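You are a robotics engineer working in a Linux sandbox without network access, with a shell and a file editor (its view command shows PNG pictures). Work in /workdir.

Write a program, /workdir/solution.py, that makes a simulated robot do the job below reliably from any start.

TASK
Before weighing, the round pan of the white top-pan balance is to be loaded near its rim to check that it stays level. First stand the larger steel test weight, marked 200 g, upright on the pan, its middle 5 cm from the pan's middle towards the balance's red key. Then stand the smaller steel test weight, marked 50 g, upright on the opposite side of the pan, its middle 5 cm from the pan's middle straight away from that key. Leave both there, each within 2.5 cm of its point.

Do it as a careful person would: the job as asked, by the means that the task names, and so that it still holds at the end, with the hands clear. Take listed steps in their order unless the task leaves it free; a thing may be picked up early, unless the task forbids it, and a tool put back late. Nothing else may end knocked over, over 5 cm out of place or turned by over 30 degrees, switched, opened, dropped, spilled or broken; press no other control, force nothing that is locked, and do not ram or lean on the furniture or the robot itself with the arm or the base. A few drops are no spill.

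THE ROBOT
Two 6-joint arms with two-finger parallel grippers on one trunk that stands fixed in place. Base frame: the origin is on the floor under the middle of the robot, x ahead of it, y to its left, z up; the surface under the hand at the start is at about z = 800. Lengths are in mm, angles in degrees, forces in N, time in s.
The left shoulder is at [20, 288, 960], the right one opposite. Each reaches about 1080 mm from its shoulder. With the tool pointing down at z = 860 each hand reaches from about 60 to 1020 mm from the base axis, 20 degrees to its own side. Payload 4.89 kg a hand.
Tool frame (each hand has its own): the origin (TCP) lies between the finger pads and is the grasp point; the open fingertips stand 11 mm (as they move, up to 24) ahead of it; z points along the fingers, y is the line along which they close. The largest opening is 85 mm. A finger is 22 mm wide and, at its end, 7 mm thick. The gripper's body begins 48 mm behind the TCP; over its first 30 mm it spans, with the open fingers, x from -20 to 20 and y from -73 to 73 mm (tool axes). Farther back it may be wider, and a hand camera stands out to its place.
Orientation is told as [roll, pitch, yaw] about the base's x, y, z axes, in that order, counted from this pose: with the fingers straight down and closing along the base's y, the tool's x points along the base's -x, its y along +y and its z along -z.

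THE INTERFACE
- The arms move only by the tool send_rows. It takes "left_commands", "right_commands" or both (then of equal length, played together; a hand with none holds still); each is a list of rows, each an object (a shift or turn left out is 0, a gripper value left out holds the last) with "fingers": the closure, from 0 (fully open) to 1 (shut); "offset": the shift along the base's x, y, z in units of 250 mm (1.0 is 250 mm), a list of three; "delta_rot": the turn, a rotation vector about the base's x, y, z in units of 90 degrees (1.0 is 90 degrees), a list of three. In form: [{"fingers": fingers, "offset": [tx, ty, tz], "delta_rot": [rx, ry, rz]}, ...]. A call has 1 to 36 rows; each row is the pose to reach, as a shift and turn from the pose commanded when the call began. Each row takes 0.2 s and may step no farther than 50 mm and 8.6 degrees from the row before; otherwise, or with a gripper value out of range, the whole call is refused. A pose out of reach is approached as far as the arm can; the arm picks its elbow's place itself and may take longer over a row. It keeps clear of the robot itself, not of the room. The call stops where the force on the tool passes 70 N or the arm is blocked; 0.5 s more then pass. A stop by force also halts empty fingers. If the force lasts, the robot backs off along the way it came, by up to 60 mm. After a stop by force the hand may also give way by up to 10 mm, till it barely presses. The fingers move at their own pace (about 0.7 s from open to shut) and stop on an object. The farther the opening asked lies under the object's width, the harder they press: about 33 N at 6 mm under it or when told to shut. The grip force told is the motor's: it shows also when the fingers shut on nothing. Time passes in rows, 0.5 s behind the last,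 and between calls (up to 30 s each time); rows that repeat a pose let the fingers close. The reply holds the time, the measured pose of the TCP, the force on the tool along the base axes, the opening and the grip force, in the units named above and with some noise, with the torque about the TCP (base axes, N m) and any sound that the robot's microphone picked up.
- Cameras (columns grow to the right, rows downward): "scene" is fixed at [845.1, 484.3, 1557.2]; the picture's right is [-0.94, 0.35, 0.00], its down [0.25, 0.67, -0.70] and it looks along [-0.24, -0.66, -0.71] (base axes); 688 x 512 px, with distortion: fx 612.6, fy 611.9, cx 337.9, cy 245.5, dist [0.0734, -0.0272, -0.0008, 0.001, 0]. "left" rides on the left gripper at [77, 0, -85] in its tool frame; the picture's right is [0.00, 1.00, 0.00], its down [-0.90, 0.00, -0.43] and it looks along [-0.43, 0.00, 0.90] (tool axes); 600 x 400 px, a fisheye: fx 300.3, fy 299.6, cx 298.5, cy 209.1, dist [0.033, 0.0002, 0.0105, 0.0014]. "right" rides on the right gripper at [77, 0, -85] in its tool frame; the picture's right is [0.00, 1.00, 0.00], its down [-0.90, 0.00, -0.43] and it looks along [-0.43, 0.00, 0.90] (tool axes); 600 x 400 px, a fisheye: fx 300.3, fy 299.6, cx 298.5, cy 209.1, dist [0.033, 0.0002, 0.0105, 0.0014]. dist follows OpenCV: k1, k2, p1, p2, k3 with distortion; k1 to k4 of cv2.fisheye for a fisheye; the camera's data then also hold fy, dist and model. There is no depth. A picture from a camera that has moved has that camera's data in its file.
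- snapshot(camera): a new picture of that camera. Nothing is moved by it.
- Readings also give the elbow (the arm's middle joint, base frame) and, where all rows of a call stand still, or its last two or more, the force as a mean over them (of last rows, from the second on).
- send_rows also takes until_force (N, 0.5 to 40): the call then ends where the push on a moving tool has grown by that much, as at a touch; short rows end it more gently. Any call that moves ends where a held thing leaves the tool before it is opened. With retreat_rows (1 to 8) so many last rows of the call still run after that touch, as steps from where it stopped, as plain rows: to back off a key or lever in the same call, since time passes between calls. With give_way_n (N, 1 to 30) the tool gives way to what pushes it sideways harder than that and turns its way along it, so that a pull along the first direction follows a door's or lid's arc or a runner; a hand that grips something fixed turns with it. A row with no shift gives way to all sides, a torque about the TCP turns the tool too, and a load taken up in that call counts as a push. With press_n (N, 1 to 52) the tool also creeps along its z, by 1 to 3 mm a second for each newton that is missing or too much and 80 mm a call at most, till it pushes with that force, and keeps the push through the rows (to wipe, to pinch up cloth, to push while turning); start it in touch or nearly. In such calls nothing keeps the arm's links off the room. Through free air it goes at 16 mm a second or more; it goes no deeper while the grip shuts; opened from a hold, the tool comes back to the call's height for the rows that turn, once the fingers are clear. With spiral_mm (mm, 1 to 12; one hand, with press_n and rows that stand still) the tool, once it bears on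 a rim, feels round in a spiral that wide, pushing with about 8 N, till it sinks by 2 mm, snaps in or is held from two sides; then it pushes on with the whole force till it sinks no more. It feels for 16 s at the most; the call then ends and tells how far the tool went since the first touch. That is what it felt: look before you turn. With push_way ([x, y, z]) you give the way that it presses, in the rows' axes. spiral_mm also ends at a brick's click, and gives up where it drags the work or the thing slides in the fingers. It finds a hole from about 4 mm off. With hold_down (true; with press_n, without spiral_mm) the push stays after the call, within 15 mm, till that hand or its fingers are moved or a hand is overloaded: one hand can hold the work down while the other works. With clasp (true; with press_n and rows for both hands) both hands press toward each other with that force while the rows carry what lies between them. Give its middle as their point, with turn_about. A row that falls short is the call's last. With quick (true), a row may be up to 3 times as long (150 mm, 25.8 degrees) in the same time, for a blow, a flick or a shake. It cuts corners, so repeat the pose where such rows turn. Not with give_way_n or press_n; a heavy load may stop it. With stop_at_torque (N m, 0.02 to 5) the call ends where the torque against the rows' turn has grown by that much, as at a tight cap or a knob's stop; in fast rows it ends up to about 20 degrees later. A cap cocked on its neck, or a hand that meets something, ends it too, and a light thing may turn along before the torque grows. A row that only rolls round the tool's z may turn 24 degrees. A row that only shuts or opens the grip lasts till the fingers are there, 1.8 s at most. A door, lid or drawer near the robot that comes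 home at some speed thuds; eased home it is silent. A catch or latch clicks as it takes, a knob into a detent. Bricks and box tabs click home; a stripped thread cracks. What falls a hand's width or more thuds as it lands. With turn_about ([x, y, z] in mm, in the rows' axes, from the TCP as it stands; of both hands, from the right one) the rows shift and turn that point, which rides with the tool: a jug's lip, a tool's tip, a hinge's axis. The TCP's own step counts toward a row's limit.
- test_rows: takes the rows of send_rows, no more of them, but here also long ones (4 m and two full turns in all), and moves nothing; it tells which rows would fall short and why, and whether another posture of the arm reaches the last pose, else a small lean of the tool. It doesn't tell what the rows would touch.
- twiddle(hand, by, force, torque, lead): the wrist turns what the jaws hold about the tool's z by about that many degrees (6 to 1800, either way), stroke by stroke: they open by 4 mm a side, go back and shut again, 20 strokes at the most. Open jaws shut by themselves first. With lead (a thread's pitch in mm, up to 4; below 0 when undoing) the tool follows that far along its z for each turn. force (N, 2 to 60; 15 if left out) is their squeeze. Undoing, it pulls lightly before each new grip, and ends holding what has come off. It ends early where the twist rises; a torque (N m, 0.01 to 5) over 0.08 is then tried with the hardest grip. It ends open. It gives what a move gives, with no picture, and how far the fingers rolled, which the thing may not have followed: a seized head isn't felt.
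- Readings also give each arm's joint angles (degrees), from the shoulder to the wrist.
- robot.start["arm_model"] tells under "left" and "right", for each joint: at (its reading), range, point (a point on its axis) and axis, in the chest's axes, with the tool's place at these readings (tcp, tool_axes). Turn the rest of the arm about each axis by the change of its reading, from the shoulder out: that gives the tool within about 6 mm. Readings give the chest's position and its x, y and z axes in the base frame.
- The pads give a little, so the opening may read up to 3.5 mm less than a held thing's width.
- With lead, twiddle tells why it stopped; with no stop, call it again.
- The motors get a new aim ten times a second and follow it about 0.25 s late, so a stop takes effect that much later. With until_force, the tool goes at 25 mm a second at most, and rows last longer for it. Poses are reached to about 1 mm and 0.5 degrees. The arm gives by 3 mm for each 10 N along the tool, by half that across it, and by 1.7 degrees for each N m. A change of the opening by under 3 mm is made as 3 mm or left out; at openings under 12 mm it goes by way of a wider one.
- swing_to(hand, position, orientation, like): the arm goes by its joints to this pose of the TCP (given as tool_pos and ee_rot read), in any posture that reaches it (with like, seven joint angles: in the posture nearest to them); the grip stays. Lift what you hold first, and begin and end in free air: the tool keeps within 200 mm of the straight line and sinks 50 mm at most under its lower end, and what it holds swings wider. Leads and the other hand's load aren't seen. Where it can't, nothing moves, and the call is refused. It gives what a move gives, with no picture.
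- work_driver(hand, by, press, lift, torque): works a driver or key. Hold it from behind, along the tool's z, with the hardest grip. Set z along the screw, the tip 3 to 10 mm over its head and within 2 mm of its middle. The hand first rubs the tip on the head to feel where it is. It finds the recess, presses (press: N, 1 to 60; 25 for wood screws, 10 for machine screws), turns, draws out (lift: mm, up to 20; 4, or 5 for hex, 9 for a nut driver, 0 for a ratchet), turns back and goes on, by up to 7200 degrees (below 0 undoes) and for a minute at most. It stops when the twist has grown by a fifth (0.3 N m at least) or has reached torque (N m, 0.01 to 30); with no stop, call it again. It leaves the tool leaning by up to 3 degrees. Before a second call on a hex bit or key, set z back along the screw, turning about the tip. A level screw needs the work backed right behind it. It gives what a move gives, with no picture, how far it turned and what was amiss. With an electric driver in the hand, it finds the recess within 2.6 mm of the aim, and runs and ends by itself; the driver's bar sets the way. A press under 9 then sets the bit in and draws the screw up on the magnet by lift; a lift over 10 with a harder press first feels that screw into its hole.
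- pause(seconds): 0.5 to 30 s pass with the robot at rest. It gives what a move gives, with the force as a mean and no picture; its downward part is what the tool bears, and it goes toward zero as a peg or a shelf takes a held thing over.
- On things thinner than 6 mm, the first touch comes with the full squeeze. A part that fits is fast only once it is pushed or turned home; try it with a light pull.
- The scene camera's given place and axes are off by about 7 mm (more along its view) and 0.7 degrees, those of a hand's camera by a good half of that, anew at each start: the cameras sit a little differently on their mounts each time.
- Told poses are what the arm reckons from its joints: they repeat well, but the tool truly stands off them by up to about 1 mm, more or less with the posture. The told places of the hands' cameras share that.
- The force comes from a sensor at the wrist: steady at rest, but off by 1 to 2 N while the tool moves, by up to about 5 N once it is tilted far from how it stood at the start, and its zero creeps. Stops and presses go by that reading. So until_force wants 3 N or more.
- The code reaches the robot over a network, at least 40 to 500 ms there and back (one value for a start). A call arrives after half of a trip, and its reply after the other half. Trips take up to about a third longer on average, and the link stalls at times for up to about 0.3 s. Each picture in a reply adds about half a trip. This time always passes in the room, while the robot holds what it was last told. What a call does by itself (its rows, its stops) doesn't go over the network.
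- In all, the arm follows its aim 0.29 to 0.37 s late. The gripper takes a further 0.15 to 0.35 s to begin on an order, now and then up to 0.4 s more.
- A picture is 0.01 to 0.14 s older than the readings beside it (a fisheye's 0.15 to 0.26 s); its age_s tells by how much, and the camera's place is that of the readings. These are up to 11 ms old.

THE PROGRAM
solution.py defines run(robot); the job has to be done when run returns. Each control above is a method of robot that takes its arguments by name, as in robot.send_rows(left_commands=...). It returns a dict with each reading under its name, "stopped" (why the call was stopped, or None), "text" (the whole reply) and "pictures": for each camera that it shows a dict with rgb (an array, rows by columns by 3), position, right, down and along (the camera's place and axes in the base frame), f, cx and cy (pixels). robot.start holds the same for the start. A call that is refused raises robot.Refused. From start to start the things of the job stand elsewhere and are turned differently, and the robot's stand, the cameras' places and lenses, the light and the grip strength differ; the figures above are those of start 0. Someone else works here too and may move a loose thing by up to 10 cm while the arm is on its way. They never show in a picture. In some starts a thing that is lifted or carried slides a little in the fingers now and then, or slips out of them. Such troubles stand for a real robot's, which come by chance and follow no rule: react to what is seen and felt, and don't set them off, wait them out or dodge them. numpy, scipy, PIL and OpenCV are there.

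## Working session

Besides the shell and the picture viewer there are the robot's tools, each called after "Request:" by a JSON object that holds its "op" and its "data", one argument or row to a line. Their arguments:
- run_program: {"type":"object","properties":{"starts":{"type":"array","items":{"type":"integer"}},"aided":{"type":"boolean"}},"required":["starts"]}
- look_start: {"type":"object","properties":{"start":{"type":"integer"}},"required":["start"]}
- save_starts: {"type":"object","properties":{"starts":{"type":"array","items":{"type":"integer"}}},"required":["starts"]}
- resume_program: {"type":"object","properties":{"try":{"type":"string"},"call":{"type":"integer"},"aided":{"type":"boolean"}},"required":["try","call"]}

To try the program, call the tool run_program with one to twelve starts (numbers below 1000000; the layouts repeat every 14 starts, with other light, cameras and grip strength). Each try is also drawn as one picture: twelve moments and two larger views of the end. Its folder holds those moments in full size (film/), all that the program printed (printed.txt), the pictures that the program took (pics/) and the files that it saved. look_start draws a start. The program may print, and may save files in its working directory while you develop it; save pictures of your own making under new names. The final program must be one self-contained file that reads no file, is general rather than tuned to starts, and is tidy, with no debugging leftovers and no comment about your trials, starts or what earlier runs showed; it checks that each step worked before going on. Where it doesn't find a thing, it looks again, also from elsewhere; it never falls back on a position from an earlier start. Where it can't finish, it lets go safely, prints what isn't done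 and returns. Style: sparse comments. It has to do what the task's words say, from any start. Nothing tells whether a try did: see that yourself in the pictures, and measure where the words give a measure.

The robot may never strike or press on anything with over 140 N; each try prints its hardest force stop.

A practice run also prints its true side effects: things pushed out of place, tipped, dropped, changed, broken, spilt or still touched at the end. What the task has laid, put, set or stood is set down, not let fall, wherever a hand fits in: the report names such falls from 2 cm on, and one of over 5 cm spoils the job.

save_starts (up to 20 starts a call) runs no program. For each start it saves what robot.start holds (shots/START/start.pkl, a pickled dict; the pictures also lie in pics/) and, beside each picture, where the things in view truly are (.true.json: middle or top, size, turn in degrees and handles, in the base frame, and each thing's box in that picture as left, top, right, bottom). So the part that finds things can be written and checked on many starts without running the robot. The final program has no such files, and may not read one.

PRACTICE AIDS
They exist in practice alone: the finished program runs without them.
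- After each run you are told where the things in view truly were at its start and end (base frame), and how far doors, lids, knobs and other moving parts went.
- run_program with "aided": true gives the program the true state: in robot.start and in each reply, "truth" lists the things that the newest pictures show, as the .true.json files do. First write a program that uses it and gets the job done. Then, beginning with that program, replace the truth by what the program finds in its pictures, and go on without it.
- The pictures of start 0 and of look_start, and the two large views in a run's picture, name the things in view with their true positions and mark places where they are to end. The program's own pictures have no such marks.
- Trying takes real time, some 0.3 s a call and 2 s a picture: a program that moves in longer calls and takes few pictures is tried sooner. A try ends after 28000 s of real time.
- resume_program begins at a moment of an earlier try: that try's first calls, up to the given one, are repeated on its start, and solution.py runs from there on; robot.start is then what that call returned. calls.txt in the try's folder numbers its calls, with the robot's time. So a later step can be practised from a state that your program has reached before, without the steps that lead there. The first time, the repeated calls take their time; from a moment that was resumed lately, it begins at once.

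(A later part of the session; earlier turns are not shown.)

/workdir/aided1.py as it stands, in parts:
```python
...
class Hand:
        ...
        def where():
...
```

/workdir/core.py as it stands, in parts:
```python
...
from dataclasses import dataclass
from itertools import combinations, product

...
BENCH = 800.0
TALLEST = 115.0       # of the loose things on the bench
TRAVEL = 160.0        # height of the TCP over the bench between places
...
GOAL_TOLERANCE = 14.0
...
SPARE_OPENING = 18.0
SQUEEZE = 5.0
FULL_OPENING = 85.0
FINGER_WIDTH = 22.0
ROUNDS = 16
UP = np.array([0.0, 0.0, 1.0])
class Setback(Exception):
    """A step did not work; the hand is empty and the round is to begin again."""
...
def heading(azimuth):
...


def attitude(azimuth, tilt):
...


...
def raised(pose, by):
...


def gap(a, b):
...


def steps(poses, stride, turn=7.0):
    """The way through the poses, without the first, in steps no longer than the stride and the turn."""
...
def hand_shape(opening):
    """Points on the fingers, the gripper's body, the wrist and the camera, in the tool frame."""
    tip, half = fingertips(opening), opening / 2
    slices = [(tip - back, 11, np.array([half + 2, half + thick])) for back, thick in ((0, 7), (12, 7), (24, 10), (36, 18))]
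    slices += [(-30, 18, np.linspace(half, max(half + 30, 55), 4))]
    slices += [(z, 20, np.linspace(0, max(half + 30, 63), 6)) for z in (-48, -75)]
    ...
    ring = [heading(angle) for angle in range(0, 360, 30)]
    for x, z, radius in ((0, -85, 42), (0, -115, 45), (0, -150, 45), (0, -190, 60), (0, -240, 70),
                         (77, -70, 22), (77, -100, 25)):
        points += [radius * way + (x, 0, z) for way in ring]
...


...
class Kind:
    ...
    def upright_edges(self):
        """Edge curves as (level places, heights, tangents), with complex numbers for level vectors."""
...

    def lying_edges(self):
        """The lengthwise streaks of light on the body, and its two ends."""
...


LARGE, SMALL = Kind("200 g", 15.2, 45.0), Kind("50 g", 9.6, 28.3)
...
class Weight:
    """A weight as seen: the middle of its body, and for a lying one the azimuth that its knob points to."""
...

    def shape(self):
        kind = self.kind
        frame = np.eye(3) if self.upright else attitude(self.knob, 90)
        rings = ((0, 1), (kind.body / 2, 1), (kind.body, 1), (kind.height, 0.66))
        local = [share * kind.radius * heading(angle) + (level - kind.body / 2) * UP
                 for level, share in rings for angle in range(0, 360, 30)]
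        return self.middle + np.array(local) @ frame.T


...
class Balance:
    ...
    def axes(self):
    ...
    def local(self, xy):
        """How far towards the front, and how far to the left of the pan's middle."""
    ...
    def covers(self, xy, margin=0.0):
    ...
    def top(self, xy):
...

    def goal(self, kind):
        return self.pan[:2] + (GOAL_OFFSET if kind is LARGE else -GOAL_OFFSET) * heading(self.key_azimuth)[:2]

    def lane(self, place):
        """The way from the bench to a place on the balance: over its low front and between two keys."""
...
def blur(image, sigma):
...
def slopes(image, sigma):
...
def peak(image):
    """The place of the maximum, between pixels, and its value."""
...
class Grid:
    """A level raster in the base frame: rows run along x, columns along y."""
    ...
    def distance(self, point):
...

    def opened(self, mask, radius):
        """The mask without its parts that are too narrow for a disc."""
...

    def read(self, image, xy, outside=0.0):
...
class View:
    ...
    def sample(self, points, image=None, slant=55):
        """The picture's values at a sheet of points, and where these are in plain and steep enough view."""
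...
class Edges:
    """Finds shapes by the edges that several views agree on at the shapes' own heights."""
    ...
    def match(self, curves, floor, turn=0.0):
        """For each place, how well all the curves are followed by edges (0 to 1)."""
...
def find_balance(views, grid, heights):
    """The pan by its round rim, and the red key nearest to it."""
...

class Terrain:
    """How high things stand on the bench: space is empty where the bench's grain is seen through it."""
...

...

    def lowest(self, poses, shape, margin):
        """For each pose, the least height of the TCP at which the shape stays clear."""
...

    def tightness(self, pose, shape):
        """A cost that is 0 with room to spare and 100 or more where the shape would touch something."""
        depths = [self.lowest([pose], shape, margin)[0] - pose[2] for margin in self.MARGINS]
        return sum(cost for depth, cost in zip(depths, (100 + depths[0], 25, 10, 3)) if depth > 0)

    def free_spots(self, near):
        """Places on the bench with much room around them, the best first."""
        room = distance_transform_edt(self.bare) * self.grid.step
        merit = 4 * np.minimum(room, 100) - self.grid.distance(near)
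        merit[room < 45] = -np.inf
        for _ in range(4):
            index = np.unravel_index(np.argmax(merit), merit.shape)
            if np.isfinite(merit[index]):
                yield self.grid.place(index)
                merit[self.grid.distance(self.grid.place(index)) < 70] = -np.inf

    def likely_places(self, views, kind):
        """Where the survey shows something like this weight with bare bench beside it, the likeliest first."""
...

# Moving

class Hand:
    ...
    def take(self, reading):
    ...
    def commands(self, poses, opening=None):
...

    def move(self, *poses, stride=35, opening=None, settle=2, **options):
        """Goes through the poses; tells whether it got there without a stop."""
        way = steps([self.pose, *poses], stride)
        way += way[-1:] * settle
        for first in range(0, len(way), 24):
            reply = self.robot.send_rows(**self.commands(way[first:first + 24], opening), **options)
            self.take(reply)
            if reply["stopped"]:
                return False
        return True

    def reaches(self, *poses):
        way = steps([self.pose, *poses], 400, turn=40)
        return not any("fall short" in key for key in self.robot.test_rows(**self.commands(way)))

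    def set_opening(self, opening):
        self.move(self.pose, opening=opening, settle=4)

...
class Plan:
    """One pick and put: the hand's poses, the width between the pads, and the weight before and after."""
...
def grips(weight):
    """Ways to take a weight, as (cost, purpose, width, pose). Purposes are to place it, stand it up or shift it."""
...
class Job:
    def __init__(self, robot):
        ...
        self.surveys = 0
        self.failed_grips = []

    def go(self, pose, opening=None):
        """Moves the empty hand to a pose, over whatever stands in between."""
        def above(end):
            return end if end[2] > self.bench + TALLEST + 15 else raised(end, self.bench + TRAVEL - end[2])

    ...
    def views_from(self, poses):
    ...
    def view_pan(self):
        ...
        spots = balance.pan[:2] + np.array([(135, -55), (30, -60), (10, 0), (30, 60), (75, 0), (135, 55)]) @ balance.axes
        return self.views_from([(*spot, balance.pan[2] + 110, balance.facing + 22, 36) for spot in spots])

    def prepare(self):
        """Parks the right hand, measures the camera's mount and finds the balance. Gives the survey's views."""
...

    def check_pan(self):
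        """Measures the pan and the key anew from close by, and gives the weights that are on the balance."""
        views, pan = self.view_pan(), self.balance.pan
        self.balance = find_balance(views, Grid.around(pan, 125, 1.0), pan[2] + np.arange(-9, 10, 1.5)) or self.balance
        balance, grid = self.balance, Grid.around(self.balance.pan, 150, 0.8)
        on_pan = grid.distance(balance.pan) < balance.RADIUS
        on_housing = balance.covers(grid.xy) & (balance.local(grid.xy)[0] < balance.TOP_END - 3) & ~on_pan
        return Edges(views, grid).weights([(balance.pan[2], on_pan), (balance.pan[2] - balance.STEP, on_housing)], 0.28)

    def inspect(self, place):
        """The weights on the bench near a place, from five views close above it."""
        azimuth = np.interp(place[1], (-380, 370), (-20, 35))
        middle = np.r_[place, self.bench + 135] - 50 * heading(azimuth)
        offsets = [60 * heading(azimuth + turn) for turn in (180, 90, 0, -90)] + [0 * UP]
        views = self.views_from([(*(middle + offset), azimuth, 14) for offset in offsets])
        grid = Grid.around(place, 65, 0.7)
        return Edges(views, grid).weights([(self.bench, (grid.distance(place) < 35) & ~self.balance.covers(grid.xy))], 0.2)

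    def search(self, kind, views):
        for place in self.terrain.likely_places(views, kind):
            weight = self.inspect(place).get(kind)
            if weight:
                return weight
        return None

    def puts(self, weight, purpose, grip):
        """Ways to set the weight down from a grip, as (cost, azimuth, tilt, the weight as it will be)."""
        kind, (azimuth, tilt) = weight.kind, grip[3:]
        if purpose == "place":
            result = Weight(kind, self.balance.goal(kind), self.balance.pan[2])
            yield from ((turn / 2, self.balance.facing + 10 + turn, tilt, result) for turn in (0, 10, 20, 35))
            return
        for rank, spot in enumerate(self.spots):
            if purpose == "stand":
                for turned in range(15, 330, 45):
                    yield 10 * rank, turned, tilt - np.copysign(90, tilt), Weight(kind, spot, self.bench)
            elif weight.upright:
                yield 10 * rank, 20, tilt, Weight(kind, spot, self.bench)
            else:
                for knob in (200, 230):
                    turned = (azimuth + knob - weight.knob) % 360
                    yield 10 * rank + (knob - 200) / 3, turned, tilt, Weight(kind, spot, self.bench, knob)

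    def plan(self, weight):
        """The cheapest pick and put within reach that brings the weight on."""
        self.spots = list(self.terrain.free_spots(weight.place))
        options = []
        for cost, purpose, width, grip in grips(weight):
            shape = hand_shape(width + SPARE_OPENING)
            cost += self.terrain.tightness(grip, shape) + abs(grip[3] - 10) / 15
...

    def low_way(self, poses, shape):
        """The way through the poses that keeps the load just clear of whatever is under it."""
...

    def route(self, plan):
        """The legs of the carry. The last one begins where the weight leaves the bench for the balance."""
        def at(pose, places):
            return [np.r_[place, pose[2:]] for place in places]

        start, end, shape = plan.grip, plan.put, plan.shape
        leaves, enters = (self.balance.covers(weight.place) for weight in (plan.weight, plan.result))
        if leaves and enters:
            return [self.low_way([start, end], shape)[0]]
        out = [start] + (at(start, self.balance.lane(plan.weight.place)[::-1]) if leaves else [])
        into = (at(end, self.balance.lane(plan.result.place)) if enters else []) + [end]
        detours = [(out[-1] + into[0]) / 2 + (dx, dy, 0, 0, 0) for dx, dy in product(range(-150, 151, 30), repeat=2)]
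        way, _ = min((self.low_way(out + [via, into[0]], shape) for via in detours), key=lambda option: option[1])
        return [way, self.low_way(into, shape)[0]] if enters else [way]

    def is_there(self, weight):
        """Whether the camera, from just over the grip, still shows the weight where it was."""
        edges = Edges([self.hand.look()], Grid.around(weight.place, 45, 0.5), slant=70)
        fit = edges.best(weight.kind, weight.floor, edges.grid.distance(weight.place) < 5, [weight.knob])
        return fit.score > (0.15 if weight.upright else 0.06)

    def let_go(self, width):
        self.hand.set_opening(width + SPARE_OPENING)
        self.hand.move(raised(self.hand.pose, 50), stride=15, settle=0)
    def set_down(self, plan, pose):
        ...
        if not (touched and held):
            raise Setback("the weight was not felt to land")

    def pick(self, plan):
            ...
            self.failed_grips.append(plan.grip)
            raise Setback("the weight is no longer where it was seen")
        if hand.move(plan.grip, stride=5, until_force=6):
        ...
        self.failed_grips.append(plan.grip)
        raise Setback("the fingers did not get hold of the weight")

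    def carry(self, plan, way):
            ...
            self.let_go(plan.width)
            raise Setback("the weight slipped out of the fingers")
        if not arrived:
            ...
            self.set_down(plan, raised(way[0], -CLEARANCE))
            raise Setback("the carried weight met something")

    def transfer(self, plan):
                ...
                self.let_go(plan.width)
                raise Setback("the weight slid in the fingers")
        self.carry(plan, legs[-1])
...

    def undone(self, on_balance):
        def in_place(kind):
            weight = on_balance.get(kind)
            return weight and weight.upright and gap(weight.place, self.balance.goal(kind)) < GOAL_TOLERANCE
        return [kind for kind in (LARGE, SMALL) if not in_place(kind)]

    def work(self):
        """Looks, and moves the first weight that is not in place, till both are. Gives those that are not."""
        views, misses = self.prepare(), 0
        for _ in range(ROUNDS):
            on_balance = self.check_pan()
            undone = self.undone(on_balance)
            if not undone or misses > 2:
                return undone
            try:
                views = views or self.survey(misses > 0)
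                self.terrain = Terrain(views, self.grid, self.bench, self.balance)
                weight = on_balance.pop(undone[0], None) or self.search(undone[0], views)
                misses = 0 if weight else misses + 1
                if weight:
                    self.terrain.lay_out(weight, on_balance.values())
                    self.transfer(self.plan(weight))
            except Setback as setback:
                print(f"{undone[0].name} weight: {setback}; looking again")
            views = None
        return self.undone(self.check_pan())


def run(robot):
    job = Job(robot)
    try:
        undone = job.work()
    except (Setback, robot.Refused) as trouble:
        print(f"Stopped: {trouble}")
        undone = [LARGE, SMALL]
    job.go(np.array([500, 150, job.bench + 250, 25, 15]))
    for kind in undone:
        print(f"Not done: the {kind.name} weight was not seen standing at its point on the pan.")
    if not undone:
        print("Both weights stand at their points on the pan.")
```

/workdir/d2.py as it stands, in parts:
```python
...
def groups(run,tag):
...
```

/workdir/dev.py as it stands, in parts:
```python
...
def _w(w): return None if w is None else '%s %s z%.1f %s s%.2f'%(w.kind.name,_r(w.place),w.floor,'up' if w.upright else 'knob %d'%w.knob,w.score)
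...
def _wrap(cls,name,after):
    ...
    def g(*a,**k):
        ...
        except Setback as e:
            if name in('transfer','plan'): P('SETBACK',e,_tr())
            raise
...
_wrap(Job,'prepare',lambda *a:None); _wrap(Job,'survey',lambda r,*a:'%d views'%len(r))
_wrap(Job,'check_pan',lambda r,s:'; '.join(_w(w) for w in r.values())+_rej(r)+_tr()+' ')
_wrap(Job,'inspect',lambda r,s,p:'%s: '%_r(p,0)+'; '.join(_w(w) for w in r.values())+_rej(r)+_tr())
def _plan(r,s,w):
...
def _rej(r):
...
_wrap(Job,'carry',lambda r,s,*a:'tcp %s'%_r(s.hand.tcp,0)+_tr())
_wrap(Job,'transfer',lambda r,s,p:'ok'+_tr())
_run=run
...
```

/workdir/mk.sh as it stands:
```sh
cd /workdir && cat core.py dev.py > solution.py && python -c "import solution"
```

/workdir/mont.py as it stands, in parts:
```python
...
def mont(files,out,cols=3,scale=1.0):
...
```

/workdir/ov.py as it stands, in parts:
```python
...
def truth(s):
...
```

View /tmp/a.png

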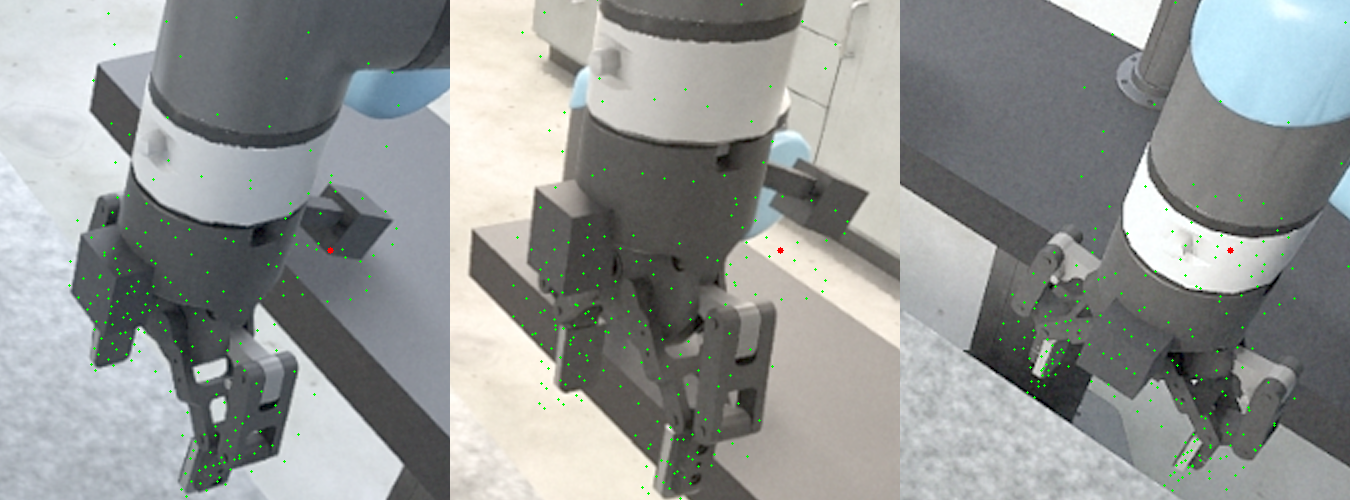

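```bash
cd /workdir && cat > ed.py <<'E'
class Ed:
    def __init__(s,f): s.f=f; s.s=open(f).read()
    def rep(s,a,b):
        assert s.s.count(a)==1,(s.s.count(a),a); s.s=s.s.replace(a,b)
    def between(s,a,b,new):
        i=s.s.index(a); j=s.s.index(b,i) if b else len(s.s); s.s=s.s[:i]+new+s.s[j:]
    def save(s): open(s.f,'w').write(s.s)
E
python - <<'E'
from ed import Ed
e=Ed('core.py'); rep,between=e.rep,e.between
rep('TALLEST = 115.0','TALLEST = 110.0'); rep('SQUEEZE = 5.0','SQUEEZE = 6.0'); rep('ROUNDS = 16','ROUNDS = 40')
rep('''(0, -85, 42), (0, -115, 45), (0, -150, 45), (0, -190, 60), (0, -240, 70),
                         (77, -70, 22), (77, -100, 25)):''','''(0, -85, 40), (0, -115, 40), (0, -150, 42), (0, -190, 50), (0, -240, 70),
                         (-48, -80, 18), (-48, -105, 18), (-48, -130, 18), (80, -85, 18), (88, -112, 20)):''')
rep('''    def goal(self, kind):''','''    def shape(self):
        corners = product((self.BACK, self.TOP_END, self.FRONT), (-self.HALF_WIDTH, self.HALF_WIDTH))
        xy = self.pan[:2] + np.array(list(corners)) @ self.axes
        return np.c_[xy, self.top(xy)]

    def goal(self, kind):''')
rep('''    def opened(self''','''    def cover(self, xy, margin):
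        """The mask of the points' convex hull, widened by a margin."""
        outline = cv2.convexHull(np.round((xy - self.low) / self.step).astype(np.int32)[:, ::-1].copy())
        return cv2.dilate(cv2.fillConvexPoly(np.zeros(self.shape, np.uint8), outline, 1), self.disc(margin)) > 0

    def opened(self''')
between('class Terrain:','    def lowest(','''class Floor:
    """Where the bench is bare: space is empty where views agree on the bench's grain behind it."""

    def __init__(self, views, grid, bench, known):
        """Lines of sight through the known shapes are left out."""
        self.views, self.grid, self.bench = views, grid, bench
        window, points = 2.5 / grid.step, grid.at(bench)
        fields = []
        for view in views:
            flat, valid = view.sample(points)
            for shape in known:
                valid &= ~grid.cover(np.r_[shape[:, :2], self.behind(view, shape[:, :2], shape[:, 2:])], 6)
            gx, gy = slopes(flat - blur(flat, 2 * window), 1 / grid.step)
            scale = np.median(np.hypot(gx, gy)[valid]) + 1e-6 if valid.any() else 1
            fields.append((gx / scale, gy / scale, valid))
        best = np.full((len(views),) + grid.shape, np.nan, np.float32)
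        for i, j in combinations(range(len(views)), 2):
            base = (views[j].position - views[i].position)[:2]
            if 55 < np.linalg.norm(base) < 300:
                ux, uy = (base / np.linalg.norm(base)).tolist()
                a, b = (ux * fields[k][0] + uy * fields[k][1] for k in (i, j))
                alike = 2 * blur(a * b, window) / (blur(a * a + b * b, window) + 0.1)
                alike[~(fields[i][2] & fields[j][2])] = np.nan
                best[i], best[j] = np.fmax(best[i], alike), np.fmax(best[j], alike)
        self.agreement = np.clip((best - 0.45) / 0.4, 0, 1)

    def behind(self, view, xy, z):
        eye = view.position
        return eye[:2] + (xy - eye[:2]) * (eye[2] - self.bench) / (eye[2] - z)

    def emptiness(self, height):
        rays = [self.grid.read(agreement, self.behind(view, self.grid.xy, self.bench + height), np.nan)
                for view, agreement in zip(self.views, self.agreement)]
        return ((np.nansum(rays, 0) + 0.1) / (np.isfinite(rays).sum(0) + 0.3)).astype(np.float32)


def likely_places(views, grid, bench, balance, kind):
    """Where a survey shows something like this weight with bare bench beside it, the likeliest first."""
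    edges = Edges(views, grid)
    score = edges.match(kind.upright_edges(), bench)
    for turn in range(0, 180, 15):
        score = np.maximum(score, edges.match(kind.lying_edges(), bench, turn))
    empty = Floor(views, grid, bench, []).emptiness(kind.radius)
    inside, around = (cv2.filter2D(empty, -1, disc / disc.sum())
                      for disc in (grid.disc(kind.radius), grid.disc(kind.radius + 25)))
    score = (score + 0.3 * (around - inside)) * (around > 0.3) * ~balance.covers(grid.xy)
    for _ in range(3):
        place = grid.place(peak(score)[0])
        score[grid.distance(place) < 40] = 0
        yield place


class Terrain:
    """The heights of all but the weight that is to be taken, as maps that are widened by several margins."""
    MARGINS = (0, 4, 10, 20)

    def __init__(self, views, grid, bench, balance, taken, others):
        self.grid, self.bench = grid, bench
        known = [thing.shape() for thing in (balance, taken, *others)]
        floor = Floor(views, grid, bench, known)
        explained = np.any([grid.cover(shape[:, :2], 10) for shape in known], 0)
        self.bare = ~grid.opened((floor.emptiness(5) < 0.55) & ~explained, 6)
        wide = grid.opened(self.bare, 15)
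        off_bench = ~np.maximum.accumulate(wide, axis=0) & wide.any(0)
        standing = ~self.bare & ~off_bench
        # What lies far from any bare bench is unseen, and may be taller than the loose things.
        tops = bench + np.clip(2 * (distance_transform_edt(standing) * grid.step - 80), 0, 200)
        for level in np.arange(20, TALLEST + 1, 15):
            tops[standing] += min(level, 15) + 5 * (level == 20)
            standing &= floor.emptiness(level) < 0.6
        tops = np.where(balance.covers(grid.xy), balance.top(grid.xy), tops)
        for shape in known[2:]:
            tops[grid.cover(shape[:, :2], 1)] = shape[:, 2].max()
        self.bare &= tops <= bench
        self.maps = {margin: cv2.dilate(tops.astype(np.float32), grid.disc(margin)) for margin in self.MARGINS}

''')
rep('''        tops = bench + np.clip(2 * (distance_transform_edt(standing) * grid.step - 80), 0, 200)
        for level in np.arange(20, TALLEST + 1, 15):
            tops[standing] += min(level, 15) + 5 * (level == 20)
            standing &= floor.emptiness(level) < 0.6
        tops = np.where(balance.covers(grid.xy), balance.top(grid.xy), tops)
''','''        unseen = np.clip(2 * (distance_transform_edt(standing) * grid.step - 80), 0, 200)
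        heights = np.zeros(grid.shape)
        for level in np.linspace(20, TALLEST, 7):
            heights[standing] = level
            standing &= floor.emptiness(level) < 0.6
        tops = np.where(balance.covers(grid.xy), balance.top(grid.xy), bench + heights + unseen)
''')
between('    def tightness(','# Moving','''    def tightness(self, pose, shape):
        """A cost that is 0 with room to spare and grows as the shape comes near to things, or into them."""
        depths = [self.lowest([pose], shape, margin)[0] - pose[2] for margin in self.MARGINS]
        return float(np.clip(np.array(depths) / 20, 0, 1) @ (250, 40, 12, 4))

    def free_spots(self, near):
        """Places on the bench with much room around them, the best first."""
        room = distance_transform_edt(self.bare) * self.grid.step
        merit = np.where(room > 45, 4 * np.minimum(room, 110) - self.grid.distance(near), -np.inf)
        spots = []
        while len(spots) < 3 and np.isfinite(merit.max()):
            spots.append(self.grid.place(np.unravel_index(np.argmax(merit), merit.shape)))
            merit[self.grid.distance(spots[-1]) < 60] = -np.inf
        return spots


''')
between('    def move(self, *poses','    def set_opening','''    def move(self, *poses, stride=35, opening=None, settle=2, **options):
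        """Goes through the poses; tells whether it got there."""
        way = steps([self.pose, *poses], stride)
        way += way[-1:] * settle
        for first in range(0, len(way), 30):
            part = way[first:first + 30]
            reply = self.robot.send_rows(**self.commands(part, opening), **options)
            self.take(reply)
            if reply["stopped"] or np.abs(self.pose - part[-1]).max() > 6:
                return False
        return True

    def reaches(self, *poses):
        way = steps([self.pose, *poses], 400, turn=40)
        return not any("fall short" in key for key in self.robot.test_rows(**self.commands(way[:36])))

''')
rep("return self.views_from([(*spot, balance.pan[2] + 110","return self.views_from([(*spot, balance.pan[2] + 110")
between('    def check_pan(','    def inspect(','''    def check_pan(self):
        """Measures the pan and the key anew from close by. Gives the views and the weights on the balance."""
        views, pan = self.view_pan(), self.balance.pan
        self.balance = find_balance(views, Grid.around(pan, 125, 1.0), pan[2] + np.arange(-6, 7)) or self.balance
        balance, grid = self.balance, Grid.around(self.balance.pan, 150, 0.8)
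        on_pan = grid.distance(balance.pan) < balance.RADIUS
        on_housing = balance.covers(grid.xy) & (balance.local(grid.xy)[0] < balance.TOP_END - 3) & ~on_pan
        floors = [(balance.pan[2], on_pan), (balance.pan[2] - balance.STEP, on_housing)]
        return views, Edges(views, grid).weights(floors, 0.28)

''')
between('    def inspect(','    def low_way(','''    def inspect(self, place):
        """Five views from close above a place on the bench, and the weights that they show there."""
        azimuth = np.interp(place[1], (-380, 370), (-20, 35))
        middle = np.r_[place, self.bench + 135] - 50 * heading(azimuth)
        offsets = [60 * heading(azimuth + turn) for turn in (180, 90, 0, -90)] + [0 * UP]
        views = self.views_from([(*(middle + offset), azimuth, 14) for offset in offsets])
        grid = Grid.around(place, 65, 0.7)
        allowed = (grid.distance(place) < 35) & ~self.balance.covers(grid.xy)
        return views, Edges(views, grid).weights([(self.bench, allowed)], 0.2)

    def search(self, kind, survey):
        for place in likely_places(survey, self.grid, self.bench, self.balance, kind):
            views, weights = self.inspect(place)
            if kind in weights:
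                return views, weights[kind]
        return [], None

    def puts(self, weight, purpose, grip, spots):
        """Ways to set the weight down from a grip, as (cost, azimuth, tilt, the weight as it will be)."""
        kind, (azimuth, tilt) = weight.kind, grip[3:]
        if purpose == "place":
            result = Weight(kind, self.balance.goal(kind), self.balance.pan[2])
            yield from ((turn / 2, self.balance.facing + 10 + turn, tilt, result) for turn in (0, 10, 20, 35))
            return
        for (rank, spot), turned in product(enumerate(spots), range(15, 330, 45)):
            knob = None if purpose == "stand" or weight.upright else weight.knob + turned - azimuth
            tilted = tilt - np.copysign(90, tilt) if purpose == "stand" else tilt
            yield 10 * rank, turned, tilted, Weight(kind, spot, self.bench, knob)

    def plan(self, weight):
        """The cheapest pick and put within reach that brings the weight on."""
        spots = self.terrain.free_spots(self.balance.pan[:2] + (self.balance.FRONT + 120) * self.balance.axes[0])
        options = []
        for cost, purpose, width, grip in grips(weight):
            shape = hand_shape(width + SPARE_OPENING)
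            cost += self.terrain.tightness(grip, shape) + abs(grip[3] - 10) / 15
            cost += 40 * sum(gap(grip, old) < 15 and abs(grip[3] - old[3]) < 20 for old in self.failed_grips)
            held = (weight.middle - grip[:3]) @ attitude(*grip[3:])
            for extra, azimuth, tilt, result in self.puts(weight, purpose, grip, spots):
                put = np.r_[result.middle - attitude(azimuth, tilt) @ held, azimuth, tilt]
                extra += 3 * self.terrain.tightness(put, shape) + abs(azimuth - grip[3]) / 20
                options.append((cost + extra, Plan(grip, put, width, weight, result)))

        @cache
        def within_reach(*pose):
            return self.hand.reaches(raised(np.array(pose), 110), raised(np.array(pose), -10))

        for _, plan in sorted(options, key=lambda option: option[0]):
            if within_reach(*plan.grip) and within_reach(*plan.put):
                return plan
        raise Setback("it is out of reach")

''')
rep('from itertools import','from functools import cache\nfrom itertools import')
between('    def route(','    def is_there(','''    def route(self, plan):
        """The legs of the carry. If there are two, the second goes from the bench up to the pan."""
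        def at(pose, places):
            return [np.r_[place, pose[2:]] for place in places]

        start, end, shape = plan.grip, plan.put, plan.shape
        leaves, enters = (self.balance.covers(weight.place) for weight in (plan.weight, plan.result))
        if leaves and enters:
            return [self.low_way([start, end], shape)[0]]
        out = [start] + (at(start, self.balance.lane(plan.weight.place)[::-1]) if leaves else [])
        into = (at(end, self.balance.lane(plan.result.place)) if enters else []) + [end]
        # Most of a wide turn is made on the spot, at the corner of the way.
        turn = (end - start) * (0, 0, 0, 1, 1)
        turn *= max(0.5 - 45 / max(np.abs(turn).max(), 1), 0)
        corners = [(out[-1] + into[0]) / 2 + (dx, dy, 0, 0, 0) for dx, dy in product(range(-150, 151, 30), repeat=2)]
        ways = [self.low_way(out + [corner - turn, corner + turn, into[0]], shape) for corner in corners]
        for way, _ in sorted(ways, key=lambda option: option[1])[::4]:
            if self.hand.reaches(*way[::len(way) // 12 + 1]):
                return [way, self.low_way(into, shape)[0]] if enters else [way]
        self.failed_grips.append(start)
        raise Setback("no way to carry it is within reach")

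''')
between('    def undone(',None,'''    def undone(self, on_balance):
        def in_place(kind):
            weight = on_balance.get(kind)
            return weight and weight.upright and gap(weight.place, self.balance.goal(kind)) < GOAL_TOLERANCE

        return [kind for kind in (LARGE, SMALL) if not in_place(kind)]

    def advance(self, kind, survey, close_views, on_balance):
        """Finds the weight and moves it once. Tells whether it was found."""
        weight = on_balance.pop(kind, None)
        if not weight:
            close_views, weight = self.search(kind, survey)
        if weight:
            self.terrain = Terrain(survey + close_views, self.grid, self.bench, self.balance, weight, on_balance.values())
            self.transfer(self.plan(weight))
        return weight is not None

    def work(self):
        """Moves the first weight that is not in place, till both are or nothing more can be done."""
        survey, misses = self.prepare(), 0
        for rounds_left in range(ROUNDS, -1, -1):
            views, on_balance = self.check_pan()
            self.open_tasks = self.undone(on_balance)
            if not self.open_tasks or not rounds_left or misses > 2:
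                return
            kind = self.open_tasks[0]
            try:
                found = self.advance(kind, survey or self.survey(misses > 0), views, on_balance)
                misses = 0 if found else misses + 1
            except (Setback, self.robot.Refused) as trouble:
                print(f"The {kind.name} weight: {trouble}. Looking again.")
                self.empty_hand()
            survey = None

    def empty_hand(self):
        """Sets down what may still be held, where the hand is."""
        if self.hand.grip_force > 8:
            self.hand.move(raised(self.hand.pose, self.bench + 15 - self.hand.pose[2]), stride=4, settle=0, until_force=4)
            self.let_go(self.hand.opening)

    def withdraw(self):
        self.empty_hand()
        self.go(np.array([480, 150, self.bench + 250, 25, 15]))


def run(robot):
    job = Job(robot)
    for step in (job.work, job.withdraw):
        try:
            step()
        except (Setback, robot.Refused) as trouble:
            print(f"Stopped: {trouble}.")
    for kind in job.open_tasks:
        print(f"Not done: the {kind.name} weight was not seen standing at its point on the pan.")
    if not job.open_tasks:
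        print("Both weights stand at their points on the pan.")
''')
rep('''        self.failed_grips = []
''','''        self.failed_grips = []
        self.open_tasks = [LARGE, SMALL]
''')
for a,b in (("the weight was not felt to land","it was not felt to land"),("the weight is no longer where it was seen","it is no longer where it was seen"),("the fingers did not get hold of the weight","the fingers did not get hold of it"),("the weight slipped out of the fingers","it slipped out of the fingers"),("the carried weight met something","the carry was stopped"),("the weight slid in the fingers","it slid in the fingers")): rep(a,b)
rep("end[2] > self.bench + TALLEST + 15","end[2] > self.bench + TALLEST + 20")
e.save()
d=Ed('dev.py')
d.s=d.s.replace("_wrap(Job,'check_pan',lambda r,s:'; '.join(_w(w) for w in r.values())+_rej(r)","_wrap(Job,'check_pan',lambda r,s:'; '.join(_w(w) for w in r[1].values())+_rej(r[1])").replace("+'; '.join(_w(w) for w in r.values())+_rej(r)","+'; '.join(_w(w) for w in r[1].values())+_rej(r[1])").replace("('transfer','plan')","('advance',)")
d.s=d.s.replace("_wrap(Job,'transfer'","_wrap(Job,'advance',lambda r,*a:None if r else 'NOT FOUND')\n_wrap(Job,'transfer'")
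d.save()
E
sh mk.sh; cat > t_t.py <<'E'
from d2 import *; from mont import mont; import sys,time
ims=[]
for run,k,kind in (('runs/008_start1',4,C.LARGE),('runs/008_start7',2,C.SMALL),('runs/008_start9',1,C.SMALL)):
    S=groups(run,'survey')[k]; N=[g for g in groups(run,'inspect') if g[0].t>S[0].t][0]; Pn=[g for g in groups(run,'check_pan')][0]
    T=N[-1].truth[31 if kind is C.LARGE else 19]; pan={'1':(820,50),'7':(870,0),'9':(920,100)}[run[-1]]
    bal=C.find_balance(Pn,C.Grid.around(np.array(pan),125,1.),872+np.arange(-6,7)); pl=np.array(T['centre'][:2]); g=C.Grid.around(pl,65,.7)
    w=C.Edges(N,g).weights([(800,g.distance(pl)<35)],.2)[kind]; t=time.time()
    job=C.Job.__new__(C.Job); job.grid=C.Grid((200,-600),(1150,520),1.5); job.bench=800; job.balance=bal; job.failed_grips=[]
    job.terrain=te=C.Terrain(S+N,job.grid,800,bal,w,[]); print(time.time()-t)
    class H: reaches=staticmethod(lambda *p:True)
    job.hand=H; p=job.plan(w); print(w,p.grip.round(),te.tightness(p.grip,C.hand_shape(p.width+18)),p.put.round(),time.time()-t); legs=job.route(p); print([(l[::2,2]-800).round().astype(int).tolist() for l in legs],time.time()-t)
    im=cv2.cvtColor(np.clip((te.maps[0]-800)*1.8,0,255).astype(np.uint8),cv2.COLOR_GRAY2BGR)
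    for q in w.shape(): im[tuple(((q[:2]-job.grid.low)/1.5).astype(int))]=(0,255,255)
    for q in np.concatenate(legs): cv2.circle(im,tuple(((q[:2]-job.grid.low)/1.5).astype(int)[::-1]),2,(0,0,255),-1)
    ims.append(im[:560,60:][::-1,::-1].copy())
mont(ims,'/tmp/a.png',3,.7)
E
python t_t.py
```

```text
2.7783308029174805
Weight(kind=Kind(name='200 g', radius=15.2, height=45.0), place=array([614.26917067,  76.51922675]), floor=800, knob=None, score=0.397397518157959) [607.  77. 828.   0.  38.] 3.442289453492208 [766.  66. 900.  10.  38.] 3.102457046508789
[[50, 50], [50, 86, 101, 110, 110, 122, 122]] 3.322535753250122
2.9542996883392334
Weight(kind=Kind(name='50 g', radius=9.6, height=28.3), place=array([ 640.42784736, -285.69512627]), floor=800, knob=324, score=0.35258349776268005) [ 631. -279.  828.  -36.   40.] 4.0 [561.  -3. 828.  15.  40.] 3.126159191131592
[[50, 50, 50, 50, 50, 50, 50, 50, 50, 50, 50]] 3.4086508750915527
3.0967488288879395
Weight(kind=Kind(name='50 g', radius=9.6, height=28.3), place=array([670.25624882, 122.58418539]), floor=800, knob=None, score=0.43369460105895996) [667. 122. 829.  15.  30.] 0.0 [962.  79. 901.  10.  30.] 3.422013521194458
[[51, 51, 51, 51], [51, 83, 98, 111, 111, 123, 123, 123, 123, 123]] 3.639131546020508
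```

View /tmp/a.png

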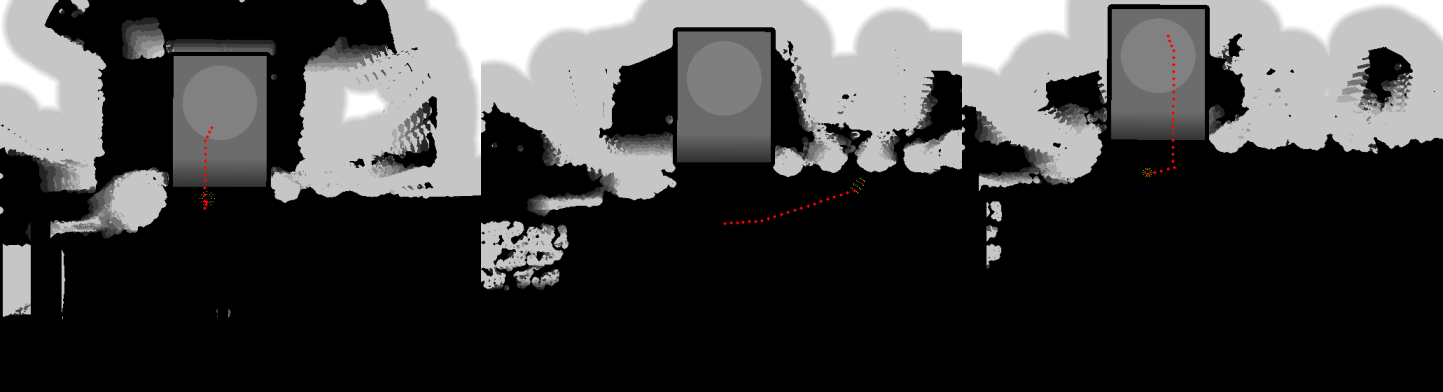

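```bash
cd /workdir && ls && wc -l core.py dev.py && cat mk.sh show.sh
```

```text
aided1.py
cal.pkl
core.py
d2.py
data.py
dev.py
ed.py
held.py
lay.py
mk.sh
mont.py
ov.py
pics
poses.pkl
runs
sets.py
shots
show.sh
solution.py
start0
t_a.py
t_b.py
t_cal.py
t_h.py
t_k.py
t_l.py
t_n.py
t_prof.py
t_s.py
t_t.py
t_u.py
v2.py
vis.py
  899 core.py
   61 dev.py
  960 total
cd /workdir && cat core.py dev.py > solution.py && python -c "import solution"
grep -v "reaches no\|find_balance\| survey \|changed by as muc" $1/out.txt | sed 's/\.0\([],]\)/\1/g; s/, /,/g' | cut -c1-${2:-170}
```

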